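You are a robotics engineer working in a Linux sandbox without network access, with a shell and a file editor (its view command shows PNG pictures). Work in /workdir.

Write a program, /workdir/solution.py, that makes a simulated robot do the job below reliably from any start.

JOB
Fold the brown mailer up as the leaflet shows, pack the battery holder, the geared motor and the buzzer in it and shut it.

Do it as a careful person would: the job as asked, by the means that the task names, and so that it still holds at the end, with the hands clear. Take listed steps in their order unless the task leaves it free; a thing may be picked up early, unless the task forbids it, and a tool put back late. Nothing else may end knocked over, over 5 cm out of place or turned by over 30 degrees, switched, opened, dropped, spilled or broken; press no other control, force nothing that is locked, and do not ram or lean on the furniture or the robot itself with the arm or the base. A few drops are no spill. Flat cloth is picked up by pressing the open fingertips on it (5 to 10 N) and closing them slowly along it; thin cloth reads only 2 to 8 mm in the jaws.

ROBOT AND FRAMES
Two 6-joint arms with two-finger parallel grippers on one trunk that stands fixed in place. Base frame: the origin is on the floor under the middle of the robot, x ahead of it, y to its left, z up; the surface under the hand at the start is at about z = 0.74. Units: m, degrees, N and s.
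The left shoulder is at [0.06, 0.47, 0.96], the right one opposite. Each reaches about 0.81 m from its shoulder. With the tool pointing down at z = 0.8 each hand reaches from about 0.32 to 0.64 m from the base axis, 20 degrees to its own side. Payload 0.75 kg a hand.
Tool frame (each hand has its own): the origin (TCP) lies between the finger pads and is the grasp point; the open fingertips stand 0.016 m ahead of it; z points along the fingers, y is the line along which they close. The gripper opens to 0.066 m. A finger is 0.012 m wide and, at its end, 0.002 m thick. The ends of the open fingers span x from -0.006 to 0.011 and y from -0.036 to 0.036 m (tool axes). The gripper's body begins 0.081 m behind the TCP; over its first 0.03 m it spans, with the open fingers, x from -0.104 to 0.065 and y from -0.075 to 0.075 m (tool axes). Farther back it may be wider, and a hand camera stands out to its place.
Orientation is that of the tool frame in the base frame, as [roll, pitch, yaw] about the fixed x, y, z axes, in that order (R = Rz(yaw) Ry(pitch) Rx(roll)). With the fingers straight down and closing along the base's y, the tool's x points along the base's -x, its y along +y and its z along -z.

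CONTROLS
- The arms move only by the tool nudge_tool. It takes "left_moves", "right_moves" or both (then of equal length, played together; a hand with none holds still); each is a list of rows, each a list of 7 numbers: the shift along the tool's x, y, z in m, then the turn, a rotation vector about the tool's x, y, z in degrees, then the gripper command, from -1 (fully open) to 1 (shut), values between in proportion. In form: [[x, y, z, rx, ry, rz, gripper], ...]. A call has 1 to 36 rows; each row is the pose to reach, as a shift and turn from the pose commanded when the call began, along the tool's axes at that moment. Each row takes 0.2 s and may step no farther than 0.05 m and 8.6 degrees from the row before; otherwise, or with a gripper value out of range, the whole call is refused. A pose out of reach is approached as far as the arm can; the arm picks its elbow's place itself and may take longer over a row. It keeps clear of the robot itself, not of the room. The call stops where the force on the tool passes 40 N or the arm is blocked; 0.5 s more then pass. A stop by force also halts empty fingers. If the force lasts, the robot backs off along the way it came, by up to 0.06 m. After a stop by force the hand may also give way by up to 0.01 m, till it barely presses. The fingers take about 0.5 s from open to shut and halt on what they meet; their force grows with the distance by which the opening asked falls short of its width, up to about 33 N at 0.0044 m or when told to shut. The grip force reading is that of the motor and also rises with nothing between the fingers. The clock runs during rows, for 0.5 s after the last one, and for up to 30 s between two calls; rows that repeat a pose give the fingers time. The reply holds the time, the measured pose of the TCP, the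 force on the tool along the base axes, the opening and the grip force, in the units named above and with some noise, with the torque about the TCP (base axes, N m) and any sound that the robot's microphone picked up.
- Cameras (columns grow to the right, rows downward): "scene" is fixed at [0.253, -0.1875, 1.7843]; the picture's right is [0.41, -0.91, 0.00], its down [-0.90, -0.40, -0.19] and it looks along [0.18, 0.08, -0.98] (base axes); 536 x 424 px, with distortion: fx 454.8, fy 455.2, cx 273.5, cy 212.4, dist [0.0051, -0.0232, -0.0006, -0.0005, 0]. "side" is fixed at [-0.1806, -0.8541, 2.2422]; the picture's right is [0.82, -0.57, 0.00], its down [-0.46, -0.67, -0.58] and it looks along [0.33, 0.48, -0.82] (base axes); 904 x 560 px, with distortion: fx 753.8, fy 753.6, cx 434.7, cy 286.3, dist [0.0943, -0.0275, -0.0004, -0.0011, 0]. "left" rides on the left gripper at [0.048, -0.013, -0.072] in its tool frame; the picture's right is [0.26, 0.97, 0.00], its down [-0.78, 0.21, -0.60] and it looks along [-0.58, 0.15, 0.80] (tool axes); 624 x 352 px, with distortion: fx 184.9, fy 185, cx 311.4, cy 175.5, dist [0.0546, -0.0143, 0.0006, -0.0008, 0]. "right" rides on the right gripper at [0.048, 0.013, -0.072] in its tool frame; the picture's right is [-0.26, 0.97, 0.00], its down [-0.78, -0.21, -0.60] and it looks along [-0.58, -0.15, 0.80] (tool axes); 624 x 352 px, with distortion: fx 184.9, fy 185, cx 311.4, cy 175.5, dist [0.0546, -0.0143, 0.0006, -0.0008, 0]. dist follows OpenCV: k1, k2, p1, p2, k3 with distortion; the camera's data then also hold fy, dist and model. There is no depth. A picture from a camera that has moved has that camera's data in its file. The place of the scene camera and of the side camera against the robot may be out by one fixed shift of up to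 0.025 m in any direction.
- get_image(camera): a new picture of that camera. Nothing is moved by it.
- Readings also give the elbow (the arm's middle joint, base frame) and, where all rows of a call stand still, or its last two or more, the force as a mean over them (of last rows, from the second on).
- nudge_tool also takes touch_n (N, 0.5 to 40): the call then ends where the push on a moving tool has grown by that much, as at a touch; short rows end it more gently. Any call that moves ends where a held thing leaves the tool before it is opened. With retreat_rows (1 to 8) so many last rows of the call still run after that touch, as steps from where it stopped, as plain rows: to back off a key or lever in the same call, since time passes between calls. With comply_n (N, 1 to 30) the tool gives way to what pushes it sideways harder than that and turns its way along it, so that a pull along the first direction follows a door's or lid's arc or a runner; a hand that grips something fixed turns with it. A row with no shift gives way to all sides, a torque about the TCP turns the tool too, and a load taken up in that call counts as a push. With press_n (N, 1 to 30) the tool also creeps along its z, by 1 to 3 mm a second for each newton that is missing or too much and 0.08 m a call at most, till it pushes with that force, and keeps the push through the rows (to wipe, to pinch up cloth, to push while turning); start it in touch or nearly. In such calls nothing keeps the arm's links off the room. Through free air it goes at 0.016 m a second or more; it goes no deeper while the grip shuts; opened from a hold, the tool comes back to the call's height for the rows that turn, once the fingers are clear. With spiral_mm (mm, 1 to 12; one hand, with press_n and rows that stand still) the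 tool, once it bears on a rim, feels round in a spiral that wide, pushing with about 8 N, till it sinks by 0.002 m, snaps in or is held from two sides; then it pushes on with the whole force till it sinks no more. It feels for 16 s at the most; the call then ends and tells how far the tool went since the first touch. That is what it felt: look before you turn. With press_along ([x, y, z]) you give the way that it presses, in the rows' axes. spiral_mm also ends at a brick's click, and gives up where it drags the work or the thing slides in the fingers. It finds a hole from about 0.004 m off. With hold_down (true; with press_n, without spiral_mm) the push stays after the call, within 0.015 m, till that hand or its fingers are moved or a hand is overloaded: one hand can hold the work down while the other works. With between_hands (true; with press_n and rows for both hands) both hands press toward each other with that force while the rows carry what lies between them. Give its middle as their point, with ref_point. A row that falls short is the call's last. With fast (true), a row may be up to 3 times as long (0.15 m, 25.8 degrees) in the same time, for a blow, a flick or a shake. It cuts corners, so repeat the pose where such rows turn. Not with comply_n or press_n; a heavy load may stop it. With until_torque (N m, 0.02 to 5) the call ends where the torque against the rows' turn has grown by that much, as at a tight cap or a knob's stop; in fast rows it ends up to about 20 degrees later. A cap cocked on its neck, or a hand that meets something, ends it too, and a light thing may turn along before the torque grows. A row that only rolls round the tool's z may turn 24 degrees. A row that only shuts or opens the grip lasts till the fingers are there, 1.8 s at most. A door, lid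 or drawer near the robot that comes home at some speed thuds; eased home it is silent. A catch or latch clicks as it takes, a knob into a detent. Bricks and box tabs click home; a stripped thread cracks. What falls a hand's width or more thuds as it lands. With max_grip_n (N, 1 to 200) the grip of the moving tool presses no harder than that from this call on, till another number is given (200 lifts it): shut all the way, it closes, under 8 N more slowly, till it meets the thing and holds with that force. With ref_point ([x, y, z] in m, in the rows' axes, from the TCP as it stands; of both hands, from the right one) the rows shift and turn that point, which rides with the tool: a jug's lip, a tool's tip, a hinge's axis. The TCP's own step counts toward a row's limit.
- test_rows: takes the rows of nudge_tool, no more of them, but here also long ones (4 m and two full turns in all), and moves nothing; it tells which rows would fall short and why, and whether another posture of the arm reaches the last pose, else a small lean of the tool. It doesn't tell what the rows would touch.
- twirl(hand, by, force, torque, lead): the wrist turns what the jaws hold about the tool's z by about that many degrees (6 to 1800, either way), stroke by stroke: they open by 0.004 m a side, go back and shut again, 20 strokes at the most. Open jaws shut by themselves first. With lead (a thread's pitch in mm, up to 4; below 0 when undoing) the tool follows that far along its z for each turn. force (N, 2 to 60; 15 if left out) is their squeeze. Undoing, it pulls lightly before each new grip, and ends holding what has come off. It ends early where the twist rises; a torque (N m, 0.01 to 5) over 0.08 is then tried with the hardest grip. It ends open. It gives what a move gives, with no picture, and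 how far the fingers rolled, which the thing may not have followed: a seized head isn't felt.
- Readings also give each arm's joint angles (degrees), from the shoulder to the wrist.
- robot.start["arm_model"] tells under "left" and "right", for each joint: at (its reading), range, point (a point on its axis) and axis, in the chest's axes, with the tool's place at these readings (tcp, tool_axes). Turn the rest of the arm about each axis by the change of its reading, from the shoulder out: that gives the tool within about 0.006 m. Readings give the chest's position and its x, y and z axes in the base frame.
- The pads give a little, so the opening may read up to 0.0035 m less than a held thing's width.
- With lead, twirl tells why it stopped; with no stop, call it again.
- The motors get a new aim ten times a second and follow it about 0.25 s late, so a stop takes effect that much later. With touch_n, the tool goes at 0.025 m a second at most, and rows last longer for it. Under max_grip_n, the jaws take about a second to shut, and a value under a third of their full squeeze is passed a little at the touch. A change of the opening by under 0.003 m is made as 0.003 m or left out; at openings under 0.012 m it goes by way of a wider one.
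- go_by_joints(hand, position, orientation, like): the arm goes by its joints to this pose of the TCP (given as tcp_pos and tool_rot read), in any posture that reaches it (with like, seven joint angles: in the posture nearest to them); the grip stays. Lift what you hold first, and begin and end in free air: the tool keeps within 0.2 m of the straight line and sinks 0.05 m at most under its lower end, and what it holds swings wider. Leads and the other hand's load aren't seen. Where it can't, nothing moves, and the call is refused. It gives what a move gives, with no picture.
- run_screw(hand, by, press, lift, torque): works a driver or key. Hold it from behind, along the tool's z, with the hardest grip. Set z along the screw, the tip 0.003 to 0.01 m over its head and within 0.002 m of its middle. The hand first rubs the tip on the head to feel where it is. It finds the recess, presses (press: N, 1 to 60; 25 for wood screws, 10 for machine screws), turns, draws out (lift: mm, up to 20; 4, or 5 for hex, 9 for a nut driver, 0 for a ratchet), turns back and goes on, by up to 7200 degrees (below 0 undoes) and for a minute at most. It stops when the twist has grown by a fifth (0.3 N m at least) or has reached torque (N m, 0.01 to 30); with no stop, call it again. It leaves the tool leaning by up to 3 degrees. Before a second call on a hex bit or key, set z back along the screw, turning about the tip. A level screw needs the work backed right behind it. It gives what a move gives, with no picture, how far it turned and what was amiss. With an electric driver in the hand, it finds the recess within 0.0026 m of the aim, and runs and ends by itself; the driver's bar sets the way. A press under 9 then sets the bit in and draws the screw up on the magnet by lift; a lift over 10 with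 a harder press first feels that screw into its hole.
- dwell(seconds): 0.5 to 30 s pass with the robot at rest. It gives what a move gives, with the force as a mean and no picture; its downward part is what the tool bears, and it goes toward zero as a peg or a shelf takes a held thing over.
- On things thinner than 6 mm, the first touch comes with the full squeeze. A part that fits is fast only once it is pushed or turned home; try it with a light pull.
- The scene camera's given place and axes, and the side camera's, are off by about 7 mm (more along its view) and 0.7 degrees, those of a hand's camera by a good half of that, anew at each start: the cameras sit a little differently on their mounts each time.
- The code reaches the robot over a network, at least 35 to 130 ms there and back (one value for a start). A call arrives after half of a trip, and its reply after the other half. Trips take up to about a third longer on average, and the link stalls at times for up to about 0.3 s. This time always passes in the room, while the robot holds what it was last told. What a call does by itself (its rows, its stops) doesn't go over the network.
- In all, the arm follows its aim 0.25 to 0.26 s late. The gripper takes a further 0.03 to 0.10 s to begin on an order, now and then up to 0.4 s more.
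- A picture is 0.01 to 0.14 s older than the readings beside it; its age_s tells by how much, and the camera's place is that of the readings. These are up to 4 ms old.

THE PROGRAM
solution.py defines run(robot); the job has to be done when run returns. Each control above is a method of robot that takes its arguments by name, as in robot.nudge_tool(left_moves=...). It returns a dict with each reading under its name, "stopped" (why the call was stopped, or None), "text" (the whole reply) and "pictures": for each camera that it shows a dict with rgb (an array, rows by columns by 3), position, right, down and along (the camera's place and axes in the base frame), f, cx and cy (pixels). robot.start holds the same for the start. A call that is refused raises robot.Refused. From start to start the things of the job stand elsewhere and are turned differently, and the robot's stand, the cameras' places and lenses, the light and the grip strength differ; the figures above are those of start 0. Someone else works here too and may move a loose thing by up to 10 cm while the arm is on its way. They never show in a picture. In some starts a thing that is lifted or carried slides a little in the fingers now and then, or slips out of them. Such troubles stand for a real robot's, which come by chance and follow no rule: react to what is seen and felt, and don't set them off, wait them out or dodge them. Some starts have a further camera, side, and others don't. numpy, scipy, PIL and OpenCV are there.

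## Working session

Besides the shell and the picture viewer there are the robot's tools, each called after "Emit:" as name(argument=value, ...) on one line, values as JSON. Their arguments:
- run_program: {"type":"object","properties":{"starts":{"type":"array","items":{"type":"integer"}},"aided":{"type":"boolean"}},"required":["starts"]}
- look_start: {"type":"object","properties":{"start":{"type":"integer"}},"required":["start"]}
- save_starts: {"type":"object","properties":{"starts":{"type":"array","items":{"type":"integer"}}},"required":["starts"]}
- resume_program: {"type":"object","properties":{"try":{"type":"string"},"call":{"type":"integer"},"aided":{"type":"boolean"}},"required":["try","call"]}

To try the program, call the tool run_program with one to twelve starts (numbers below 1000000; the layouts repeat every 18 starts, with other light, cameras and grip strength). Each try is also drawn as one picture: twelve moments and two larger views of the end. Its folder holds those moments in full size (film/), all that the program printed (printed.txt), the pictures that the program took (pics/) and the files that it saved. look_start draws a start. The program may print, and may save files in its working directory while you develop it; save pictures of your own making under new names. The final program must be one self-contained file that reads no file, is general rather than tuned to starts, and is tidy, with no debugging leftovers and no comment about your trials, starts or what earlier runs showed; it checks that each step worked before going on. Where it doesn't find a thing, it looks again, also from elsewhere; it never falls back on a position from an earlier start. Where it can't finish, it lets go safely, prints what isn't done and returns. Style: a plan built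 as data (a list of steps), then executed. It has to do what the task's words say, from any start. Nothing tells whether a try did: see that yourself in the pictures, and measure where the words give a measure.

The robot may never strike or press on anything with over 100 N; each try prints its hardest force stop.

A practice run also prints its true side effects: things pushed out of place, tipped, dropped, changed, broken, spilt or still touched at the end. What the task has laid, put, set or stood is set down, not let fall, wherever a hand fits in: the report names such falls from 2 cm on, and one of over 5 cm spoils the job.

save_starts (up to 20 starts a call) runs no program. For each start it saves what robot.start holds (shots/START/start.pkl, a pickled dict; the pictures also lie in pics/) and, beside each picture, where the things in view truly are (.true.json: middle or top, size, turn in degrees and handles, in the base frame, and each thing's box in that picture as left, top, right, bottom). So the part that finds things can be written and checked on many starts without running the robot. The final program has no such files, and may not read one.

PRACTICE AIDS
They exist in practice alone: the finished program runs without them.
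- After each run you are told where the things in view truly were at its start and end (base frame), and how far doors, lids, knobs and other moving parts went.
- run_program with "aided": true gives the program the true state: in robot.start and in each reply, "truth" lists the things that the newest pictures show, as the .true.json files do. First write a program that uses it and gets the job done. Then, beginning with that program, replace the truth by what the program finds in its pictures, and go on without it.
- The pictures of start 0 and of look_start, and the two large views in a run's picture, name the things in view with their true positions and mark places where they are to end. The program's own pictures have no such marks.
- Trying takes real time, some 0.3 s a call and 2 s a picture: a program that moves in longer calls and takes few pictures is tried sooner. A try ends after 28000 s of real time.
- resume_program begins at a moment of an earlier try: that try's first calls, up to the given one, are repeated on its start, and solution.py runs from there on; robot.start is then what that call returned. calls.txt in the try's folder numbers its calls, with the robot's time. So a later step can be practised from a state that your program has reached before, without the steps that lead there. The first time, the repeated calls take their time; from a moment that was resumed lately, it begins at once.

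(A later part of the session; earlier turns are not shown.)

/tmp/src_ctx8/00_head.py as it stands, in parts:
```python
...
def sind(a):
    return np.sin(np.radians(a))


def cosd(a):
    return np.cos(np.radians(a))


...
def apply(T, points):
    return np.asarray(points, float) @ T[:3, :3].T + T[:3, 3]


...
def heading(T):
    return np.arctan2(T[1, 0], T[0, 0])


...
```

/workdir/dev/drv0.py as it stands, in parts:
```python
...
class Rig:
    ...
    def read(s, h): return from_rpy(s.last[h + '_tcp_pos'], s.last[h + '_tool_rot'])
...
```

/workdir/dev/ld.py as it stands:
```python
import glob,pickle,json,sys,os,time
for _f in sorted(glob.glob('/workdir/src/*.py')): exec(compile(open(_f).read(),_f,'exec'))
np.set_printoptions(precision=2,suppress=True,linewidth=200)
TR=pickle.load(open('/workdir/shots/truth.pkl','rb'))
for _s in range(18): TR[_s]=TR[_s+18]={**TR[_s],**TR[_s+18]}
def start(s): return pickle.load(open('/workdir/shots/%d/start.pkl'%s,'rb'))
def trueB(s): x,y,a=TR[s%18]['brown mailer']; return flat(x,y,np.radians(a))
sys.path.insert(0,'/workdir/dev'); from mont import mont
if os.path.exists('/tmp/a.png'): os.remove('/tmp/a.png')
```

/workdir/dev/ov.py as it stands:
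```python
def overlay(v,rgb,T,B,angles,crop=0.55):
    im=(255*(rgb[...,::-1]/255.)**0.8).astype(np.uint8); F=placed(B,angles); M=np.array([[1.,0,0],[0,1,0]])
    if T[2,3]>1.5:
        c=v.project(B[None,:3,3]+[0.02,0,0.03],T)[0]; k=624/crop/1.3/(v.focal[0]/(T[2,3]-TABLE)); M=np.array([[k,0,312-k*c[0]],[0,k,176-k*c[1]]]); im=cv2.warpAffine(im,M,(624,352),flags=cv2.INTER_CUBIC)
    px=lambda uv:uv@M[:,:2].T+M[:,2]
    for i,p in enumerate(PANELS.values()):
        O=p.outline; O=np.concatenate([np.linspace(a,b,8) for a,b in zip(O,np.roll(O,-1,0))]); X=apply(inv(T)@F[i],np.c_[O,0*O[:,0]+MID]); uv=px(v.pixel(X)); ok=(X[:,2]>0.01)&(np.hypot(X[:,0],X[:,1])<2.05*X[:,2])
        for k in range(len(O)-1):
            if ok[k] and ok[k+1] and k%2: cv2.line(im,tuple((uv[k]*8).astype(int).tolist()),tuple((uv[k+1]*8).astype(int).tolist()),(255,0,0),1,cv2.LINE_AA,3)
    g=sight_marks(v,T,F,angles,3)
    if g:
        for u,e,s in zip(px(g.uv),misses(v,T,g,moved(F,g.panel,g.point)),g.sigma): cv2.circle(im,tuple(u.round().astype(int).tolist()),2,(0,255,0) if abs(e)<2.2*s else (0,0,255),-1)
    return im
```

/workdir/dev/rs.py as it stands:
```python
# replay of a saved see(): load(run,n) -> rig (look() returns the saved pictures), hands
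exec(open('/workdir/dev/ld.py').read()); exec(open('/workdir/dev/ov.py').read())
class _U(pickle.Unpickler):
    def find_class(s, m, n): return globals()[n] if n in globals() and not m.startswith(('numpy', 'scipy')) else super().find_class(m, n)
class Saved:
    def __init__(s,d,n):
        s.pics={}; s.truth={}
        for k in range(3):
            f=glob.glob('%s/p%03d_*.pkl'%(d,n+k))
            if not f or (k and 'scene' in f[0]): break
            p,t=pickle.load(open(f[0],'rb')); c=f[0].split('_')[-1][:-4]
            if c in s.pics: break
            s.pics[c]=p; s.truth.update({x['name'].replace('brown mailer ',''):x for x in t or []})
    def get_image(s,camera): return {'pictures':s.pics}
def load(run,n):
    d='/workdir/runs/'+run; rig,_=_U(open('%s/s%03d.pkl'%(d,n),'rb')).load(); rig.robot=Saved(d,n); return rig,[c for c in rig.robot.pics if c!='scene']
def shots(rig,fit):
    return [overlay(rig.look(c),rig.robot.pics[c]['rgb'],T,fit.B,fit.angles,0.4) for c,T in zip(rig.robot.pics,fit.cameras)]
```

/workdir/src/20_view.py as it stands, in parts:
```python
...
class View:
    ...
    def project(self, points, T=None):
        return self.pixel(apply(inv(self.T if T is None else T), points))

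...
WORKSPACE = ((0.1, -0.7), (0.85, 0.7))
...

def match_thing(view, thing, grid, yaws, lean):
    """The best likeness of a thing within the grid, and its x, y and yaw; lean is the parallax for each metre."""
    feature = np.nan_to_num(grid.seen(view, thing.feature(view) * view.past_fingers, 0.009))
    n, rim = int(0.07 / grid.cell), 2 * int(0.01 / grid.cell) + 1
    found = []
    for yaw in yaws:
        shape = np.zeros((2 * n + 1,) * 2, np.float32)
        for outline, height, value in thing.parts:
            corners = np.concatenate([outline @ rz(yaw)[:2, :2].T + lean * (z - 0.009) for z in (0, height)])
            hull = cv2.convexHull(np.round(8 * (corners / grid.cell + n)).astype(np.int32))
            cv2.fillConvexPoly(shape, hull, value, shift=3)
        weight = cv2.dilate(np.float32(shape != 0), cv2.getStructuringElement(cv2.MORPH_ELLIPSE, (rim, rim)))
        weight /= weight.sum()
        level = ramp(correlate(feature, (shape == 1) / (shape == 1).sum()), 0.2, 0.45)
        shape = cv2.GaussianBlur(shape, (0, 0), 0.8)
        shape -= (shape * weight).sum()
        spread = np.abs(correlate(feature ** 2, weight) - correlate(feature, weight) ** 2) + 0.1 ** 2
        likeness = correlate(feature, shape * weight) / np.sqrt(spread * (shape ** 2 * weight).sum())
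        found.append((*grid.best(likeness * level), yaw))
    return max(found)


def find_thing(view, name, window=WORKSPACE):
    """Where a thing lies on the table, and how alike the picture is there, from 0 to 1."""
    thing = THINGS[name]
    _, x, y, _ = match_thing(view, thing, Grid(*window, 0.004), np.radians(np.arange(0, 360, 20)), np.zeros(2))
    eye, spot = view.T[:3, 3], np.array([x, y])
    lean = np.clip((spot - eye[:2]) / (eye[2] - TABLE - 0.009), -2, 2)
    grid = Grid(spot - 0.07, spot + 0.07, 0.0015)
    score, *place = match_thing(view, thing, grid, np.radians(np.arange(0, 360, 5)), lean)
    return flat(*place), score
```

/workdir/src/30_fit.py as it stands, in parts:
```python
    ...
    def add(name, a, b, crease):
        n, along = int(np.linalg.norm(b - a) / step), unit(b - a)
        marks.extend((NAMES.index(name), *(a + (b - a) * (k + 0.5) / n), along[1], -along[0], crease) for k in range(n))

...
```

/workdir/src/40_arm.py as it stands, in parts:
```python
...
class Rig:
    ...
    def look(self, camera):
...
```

```bash
cd /workdir; cat > dev/things_eval.py <<'E'
exec(open('/workdir/dev/rs.py').read())
import re
if len(sys.argv)>2: exec(open(sys.argv[2]).read())
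R={}
for d in sorted(glob.glob('/workdir/runs/%s*'%sys.argv[1])):
    if not os.path.exists(d+'/ck02.pkl'): continue
    rig,_=_U(open(d+'/ck02.pkl','rb')).load(); had=set()
    for n,name,s,x,y,ex,ey in re.findall(r'\[(\d+)\] (battery holder|geared motor|buzzer) ([\d.]+) \((\S+) (\S+) \S+ err\((\S+) (\S+)',open(d+'/log.txt').read()):
        rig.robot=Saved(d,int(n)); c=list(rig.robot.pics)[0]; key=(name,c,round(float(x),2),round(float(y),2))
        if name not in rig.robot.truth or key in had or abs(float(ex))>200: continue
        had.add(key); t=rig.robot.truth[name]; p=apply(rig.G,t.get('centre',t.get('middle')))[:2]; v=rig.look(c); w=WORKSPACE if c=='scene' else (p-.16,p+.16)
        P,l=find_thing(v,name,w); e=np.linalg.norm(P[:2,3]-p)*1e3; dy=(np.degrees(heading(P))-t['yaw']+90)%180-90
        cv2.fillConvexPoly(v.past_fingers,cv2.convexHull(np.int32(v.project([[p[0]+.05*cosd(a),p[1]+.05*sind(a),.75] for a in range(0,360,30)]))),0)
        R.setdefault((name,c=='scene'),[]).append((l,find_thing(v,name,w)[1],e,abs(dy)))
        if e>8 or abs(dy)>10: print(d[-7:],n,name,c,'%.2f e%.0f yaw%.0f'%(l,e,dy))
for k,v in sorted(R.items()): v=np.array(v); print(k,len(v),'true min/med',np.percentile(v[:,0],[0,50]),'false max',v[:,1].max().round(2),'err',np.percentile(v[:,2],[50,100]))
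E
cat > /tmp/v1.py <<'E'
import inspect
src=open('/workdir/src/20_view.py').read(); a=src.index('def match_thing'); b=src.index('def find_thing')
exec(src[a:b].replace("    n, rim =","    feature = cv2.morphologyEx(feature, cv2.MORPH_CLOSE, np.ones((2 * int(0.004 / grid.cell) + 1,) * 2))\n    n, rim ="))
E
(python3 dev/things_eval.py 065 > /tmp/o1 2>&1 & python3 dev/things_eval.py 065 /tmp/v1.py > /tmp/o2 2>&1; wait); cat /tmp/o1 /tmp/o2
```

```text
('battery holder', False) 8 true min/med [0.8  0.85] false max 0.25 err [3.1  4.92]
('battery holder', True) 8 true min/med [0.75 0.87] false max 0.69 err [2.2  3.33]
('buzzer', False) 7 true min/med [0.77 0.83] false max 0.6 err [2.06 3.61]
('buzzer', True) 9 true min/med [0.82 0.86] false max 0.71 err [2.48 4.63]
('geared motor', False) 12 true min/med [0.86 0.89] false max 0.0 err [2.06 6.71]
('geared motor', True) 9 true min/med [0.81 0.86] false max -0.0 err [2.23 4.76]
_start5 44 geared motor scene 0.88 e28 yaw-5
_start5 389 geared motor right 0.90 e29 yaw5
_start5 393 geared motor right 0.90 e35 yaw0
('battery holder', False) 8 true min/med [0.92 0.94] false max 0.28 err [3.1  4.92]
('battery holder', True) 8 true min/med [0.8  0.91] false max 0.69 err [2.2  3.33]
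('buzzer', False) 7 true min/med [0.81 0.86] false max 0.61 err [2.06 4.92]
('buzzer', True) 9 true min/med [0.82 0.86] false max 0.67 err [2.48 4.63]
('geared motor', False) 12 true min/med [0.85 0.88] false max 0.0 err [ 2.15 34.67]
('geared motor', True) 9 true min/med [0.8  0.85] false max -0.0 err [ 2.23 27.66]
```

```bash
cd /workdir; ls; wc -l src/*.py; cat dev/build.py
```

```text
dev
pics
runs
shots
solution.py
src
start0
  110 src/00_head.py
   82 src/10_card.py
  175 src/20_view.py
  184 src/30_fit.py
  342 src/40_arm.py
  187 src/50_survey.py
  189 src/60_table.py
  328 src/70_fold.py
  175 src/80_pack.py
   83 src/90_run.py
 1855 total
# build.py [spy [last=N] [resume=RUNPREFIX:STEP]]
import sys,glob,pickle,re
s=''.join(open(f).read() for f in sorted(glob.glob('/workdir/src/*.py')))
if sys.argv[1:]:
    o=dict(a.split('=') for a in sys.argv[2:]); res,first=None,0
    if 'resume' in o:
        r,first=o['resume'].split(':'); d=sorted(glob.glob('/workdir/runs/%s*'%r))[-1]; res='%s/ck%02d.pkl'%(d,int(first))
        print(d.split('/')[-1],re.findall(r'STEP %d .*'%int(first),open(d+'/log.txt').read()))
    s+=open('/workdir/dev/spy.py').read()+'RESUME, FIRST, LAST = %r, %d, %d\n'%(res,int(first),int(o.get('last',99)))
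open('/workdir/solution.py','w').write(s); compile(s,'s','exec')
```

```bash
cd /workdir; cat src/80_pack.py src/90_run.py
```

```text
# ---------------------------------------------------------------- packing

SLOT_PITCH, SLOT_Y, OVER_WALLS = 0.042, -0.006, 0.1
FLOOR = Grid((-0.08, -0.05), (0.081, 0.055), 0.002)


def gripping(place, height, width=0.0):
    """The fingertips across a thing at this place, the tool leaning a little so that its camera clears the lid."""
    T = place @ pose(ry(np.radians(172)) @ rz(np.pi), height * EZ) @ pose(p=-TIP)
    return Stop(T, width, np.zeros(6))


def contents(rig):
    """The points of the box's floor at which the scene camera shows something other than card."""
    view = rig.look('scene')
    uv = view.project(apply(rig.B, np.dstack([FLOOR.points, np.full(FLOOR.shape, 0.015)])))
    return FLOOR.points[sample(view.brown * ramp(view.yellow, 0.2, 0.14), uv) < 0.5]


def holds_more(rig):
    return rig.contents is not None and (len(contents(rig)) - len(rig.contents)) * FLOOR.cell ** 2 > 0.022 ** 2


def free_slot(rig, hand):
    """The X at which a thing has most room; the hand's own end of the box is filled first."""
    def clearance(X):
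        return np.linalg.norm((rig.contents - [X, SLOT_Y]) * [1, 0.3], axis=1).min(initial=0.025)

    return max(OWN[hand] * np.linspace(SLOT_PITCH, -SLOT_PITCH, 43), key=clearance)


def pack(rig, name):
    """Picks a thing up across its width and sets it down on the box's floor, lengthwise from front to back."""
    def either_way(hand, place):
        ways = [place @ pose(rz(yaw), [thing.spot, 0, 0]) for yaw in (0, np.pi)]
        easiest = rz(-OWN[hand] * np.radians(120)) @ (place[:3, 3] - SHOULDER[hand])
        return max(ways, key=lambda T: T[:3, 0] @ easiest)

    def above(hand, place):
        if handiness(rig.B, place[None, :2, 3])[0] < -0.01:
            raise Trouble(f'the {name} lies awkwardly')
        return gripping(either_way(hand, place), 0.075)

    def choose(spots):
        handy = np.minimum(handiness(rig.B, spots), 0.025)
        if not (handy > -0.01).any():
            raise Trouble(f'there is no place from which to pick up the {name}')
        return spots[handy.argmax()]

    def over(X):
        return rig.B @ pose(rz(np.pi / 2), [X, SLOT_Y, 0])

    def carry(stops, step, **options):
        rig.go(hand, stops, step, carrying=True, **options)
        if arm.width < 0.012:
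            arm.in_free_air()
            raise Trouble(f'the {name} is not in the fingers')

    thing, rig.contents = THINGS[name], contents(rig)
    if name not in rig.things:
        find_things(rig, [name])
    if handiness(rig.B, rig.things[name][None, :2, 3])[0] < 0:
        slide(rig, name, choose)
    hand = hover_over(rig, name, above)
    arm, place = rig.arms[hand], either_way(hand, rig.things.pop(name))
    rig.go(hand, gripping(place, 0.03, OPEN), 0.02)
    rig.settle(hand)
    rig.go(hand, gripping(place, 0.005, thing.width + 0.024), 0.006)
    carry([gripping(place, 0.005)] * 4, 0.01, max_grip_n=25)
    carry([gripping(place, 0.028), gripping(over(0.27 * OWN[hand]), 0.033)], 0.015)
    confirm(rig, OTHER[hand])
    goal = over(free_slot(rig, hand))
    carry([gripping(over(0.15 * OWN[hand]), OVER_WALLS), gripping(goal, OVER_WALLS)], 0.015)
    rig.settle(hand, 0.0015)
    carry(gripping(goal, 0.03), 0.012)
    carry(gripping(goal, 0.0085), 0.005)
    width = min(arm.width + 0.007, OPEN)
    rig.leave(hand, [gripping(goal, 0.0085, width)] * 3)
    rig.leave(hand, gripping(goal, OVER_WALLS, width), 0.012)
    rig.fly({hand: [gripping(over(0.27 * OWN[hand]), OVER_WALLS, OPEN), post(rig, hand, EX), post(rig, hand)]})


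# ---------------------------------------------------------------- the lid

def fold_wing(rig, hand):
    def at(angle, force=0, gap=0.0, out=0.0):
        give = force * np.interp(angle, [0, 20, 50, 90, 150], [0, 3, 2.5, 0, -2])
        angles = {'back': 90, 'lid': lean + give, 'right wing': angle}
        return stop(hand, rig.B, outside('right wing', angles, 0.133, 0.183, finger_gap(angle) + gap) + out * EX,
                    way(182 - 0.08 * angle, 25), push=force * frames(angles)['right wing'][:3, 2])

    def along_front(B):
        return [post(rig, holder, EX), on_front(holder, B, 0.16, 70, 0.04, 0.12, 78),
                on_front(holder, B, 0, 84, 0.04, 0.105, 80)]

    holder = OTHER[hand]
    hold = partial(on_front, holder, X=0.01, dip=84)
    rig.fly({holder: along_front(rig.B), hand: post(rig, hand)})
    take_front(rig, holder, hold, 200)
    rig.go(holder, [hold(rig.B, lift=0.004), hold(rig.bench, lift=0.004), hold(rig.bench), hold(rig.bench, force=18)],
           0.008)
    rig.B = rig.bench
    confirm(rig, hand)
    lean = lid_lean(rig)
    sweep_flap(rig, hand, f'{hand} wing', at, 4)
    leave_front(rig, holder, hold, rig.bench)
    rig.fly({holder: along_front(rig.bench)[::-1]})
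    watch(rig)


def lid_lean(rig):
    return rig.angles['back'] + rig.angles['lid'] - 90


def on_cover(name, lid, tuck, X, Y):
    return outside(name, {'back': 90, 'lid': lid, 'tuck': tuck}, X, Y)


def fold_tuck(rig):
    """Presses the tuck's edge down with the back of a finger, along the upright lid."""
    def at(lid, tuck, force=0.0, up=0.0, out=0.0):
        down = np.array([0, sind(16), -cosd(16)])
        along, across = sind(19) * down - cosd(19) * EX, cosd(19) * down + sind(19) * EX
        tip = on_cover('tuck', lean + lid, tuck, 0.068, TUCK_END) + [out, 0, up] + 0.036 * along - 0.018 * across
        return stop(hand, rig.B, tip, along, np.cross(down, EX), push=force * down)

    hand, lean, first = lid_hand(rig), lid_lean(rig), rig.angles['tuck']
    rig.fly({hand: at(0, first, up=0.02, out=0.13)})
    confirm(rig, *HANDS)
    lean, first = lid_lean(rig), rig.angles['tuck']
    rig.fly({hand: at(0, first, up=0.015)})
    rig.expect({'tuck': 62})
    rig.go(hand, [at(0, first), at(2, first + 3, 8)], 0.005)
    rig.go(hand, [at(np.interp(tuck, [15, 35], [2, 9]), tuck, np.interp(tuck, [25, 70], [11, 5.5]))
                  for tuck in np.linspace(first, 112, 13)[1:]], 0.006)
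    rig.wait(1)
    rig.leave(hand, [at(5, 80, 2), at(0, 50), at(0, 50, up=0.03), at(0, 50, up=0.03, out=0.16)])
    watch(rig)


def shut_lid(rig):
    """Pinches the tuck toward the lid, steers it in behind the front wall, and presses the lid home."""
    def ridge(lid, tuck, force=0, gap=0.0, back=0.0, X=0.04):
        P, Q = on_cover('lid', lid, tuck, X, TUCK_Y - 0.031), on_cover('tuck', lid, tuck, X, TUCK_Y + 0.031)
        into, skew = np.cross(unit(P - Q), EX), np.interp(lid + tuck / 2, [30, 66, 113], [58, 45, 15])
        return stop(hand, rig.B, (P + Q) / 2 - back * into, cosd(skew) * into - sind(skew) * EX, EX,
                    min(np.linalg.norm(P - Q) + gap, OPEN), push=-force * EZ)

    def on_top(lid, force=0, up=0.0):
        return stop(hand, rig.B, on_cover('lid', lid, 0, 0.04, TUCK_Y - 0.031) + up * EZ, inward(75) + 0.2 * EY, EX, 0.06,
                    EY, -force * EZ)

    hand, lean, first = lid_hand(rig), lid_lean(rig), rig.angles['tuck']
    if on_cover('tuck', lean, first, 0, TUCK_END)[2] > WALL_HEIGHT - 0.004:
        rig.fly({hand: [ridge(lean, first, gap=1, back=0.05, X=X) for X in (0.2, 0.14)]})
        confirm(rig, OTHER[hand])
        rig.fly({hand: ridge(lean, first, gap=1, back=0.035)})
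        rig.go(hand, [ridge(lean, first, gap=1), ridge(lean + 3, first + 5, 2)], 0.008)
        rig.expect({'lid': 90, 'tuck': 88})
        pinched = min(lean + 8, 50)
        rig.go(hand, [ridge(pinched, tuck, 5) for tuck in (80, 92, 104, 116)], 0.005)
        rig.go(hand, [ridge(lid, 116, 4) for lid in np.linspace(pinched, 70, 10)[1:]], 0.006)
        rig.leave(hand, [ridge(72, 100, 3), on_top(76, 4)], 0.006)
    else:
        rig.fly({hand: [post(rig, hand, EX), on_top(lean, up=0.06)]})
        confirm(rig, OTHER[hand])
        rig.expect({'lid': 90, 'tuck': 88})
        rig.go(hand, on_top(lean))
    rig.go(hand, [on_top(83, 5), on_top(90, 6), on_top(91, 18)], 0.005)
    rig.wait(30)
    rig.leave(hand, [on_top(90), on_top(90, up=0.1)], 0.01)
    rig.wait(5)
    watch(rig)


# ---------------------------------------------------------------- the plan

Step = namedtuple('Step', 'what act done')
TRIES = 4


def folded(least, *creases):
    return lambda rig: not rig.unsure and all(rig.angles[name] >= least for name in creases)


def build_plan():
    return [
        Step('find the mailer', survey, lambda rig: rig.B is not None),
        Step('choose where to work', choose_stations, lambda rig: rig.bench is not None),
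        Step('make room for folding', make_room, lambda rig: not in_the_way(rig)),
        Step('turn the blank sideways', turn_blank, lies_sideways),
        Step('pry the tuck up', pry_tuck, folded(6, 'tuck')),
        Step('raise the back wall', raise_back, folded(38, 'back')),
        Step('fold the front wall up', fold_front, folded(74, 'front')),
        Step('turn the box back', carry_to_bench, lambda rig: close(rig.B, rig.bench, 0.025, 8)),
        Step('fold the back wall up', fold_back, folded(74, 'back')),
        *(Step(f'fold the {hand} ears in', partial(fold_ears, hand=hand),
               folded(EAR_FOLDED, f'{hand} front ear', f'{hand} back ear')) for hand in ('right', 'left')),
        *(Step(f'fold the {hand} side and lock it', partial(fold_side, hand=hand),
               lambda rig, hand=hand: f'{hand} inner' in rig.locked) for hand in ('right', 'left')),
        *(Step(f'pack the {name}', partial(pack, name=name), holds_more) for name in THINGS),
        *(Step(f'fold the {hand} wing', partial(fold_wing, hand=hand), folded(80, f'{hand} wing'))
          for hand in ('right', 'left')),
        Step('fold the tuck', fold_tuck, folded(42, 'tuck')),
        Step('shut the lid', shut_lid, folded(84, 'lid'))]


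def withdraw(rig):
    """Lets go, and draws both hands out of the work and aside."""
    def backed_off(arm):
        back = -0.06 * arm.tool()[:3, 2]
        return arm.shifted([max(back[0], 0), *back[1:]])

    def lifted(arm):
        T = arm.tool(arm.aim)
        inboard = max(0, radius(arm.hand, T[:3, 3] - HAND * T[:3, 2]) - 0.5)
        return arm.shifted([0, -1.5 * inboard * OWN[arm.hand], max(0, TABLE + 0.24 - T[2, 3])])

    def outboard(arm):
        return arm.shifted([0, -OWN[arm.hand] * max(0, 0.32 + OWN[arm.hand] * arm.tool()[1, 3]), 0])

    try:
        rig.retrace()
    except Trouble:
        with suppress(Trouble):
            rig.both({hand: [arm.shifted(np.zeros(3), min(arm.width + 0.025, OPEN))] * 3
                      for hand, arm in rig.arms.items()})
    for move, arm in product((backed_off, lifted, outboard), rig.arms.values()):
        with suppress(Trouble):
            rig.fly({arm.hand: move(arm)})
    with suppress(Trouble):
        stand_aside(rig)


def execute(rig, plan):
    """Runs the steps in order, each until its check holds. Returns those that are not done."""
    for i, step in enumerate(plan):
        for _ in range(TRIES):
            try:
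                step.act(rig)
            except Trouble as trouble:
                print(f'{step.what}: {trouble}')
                withdraw(rig)
                if rig.B is not None:
                    with suppress(Trouble):
                        watch(rig)
            if step.done(rig):
                break
        else:
            return plan[i:]
    return []


def run(robot):
    rig = Rig(robot)
    undone = execute(rig, build_plan())
    withdraw(rig)
    print('Not done: ' + '; '.join(step.what for step in undone) if undone else 'The mailer is packed and shut.')
```

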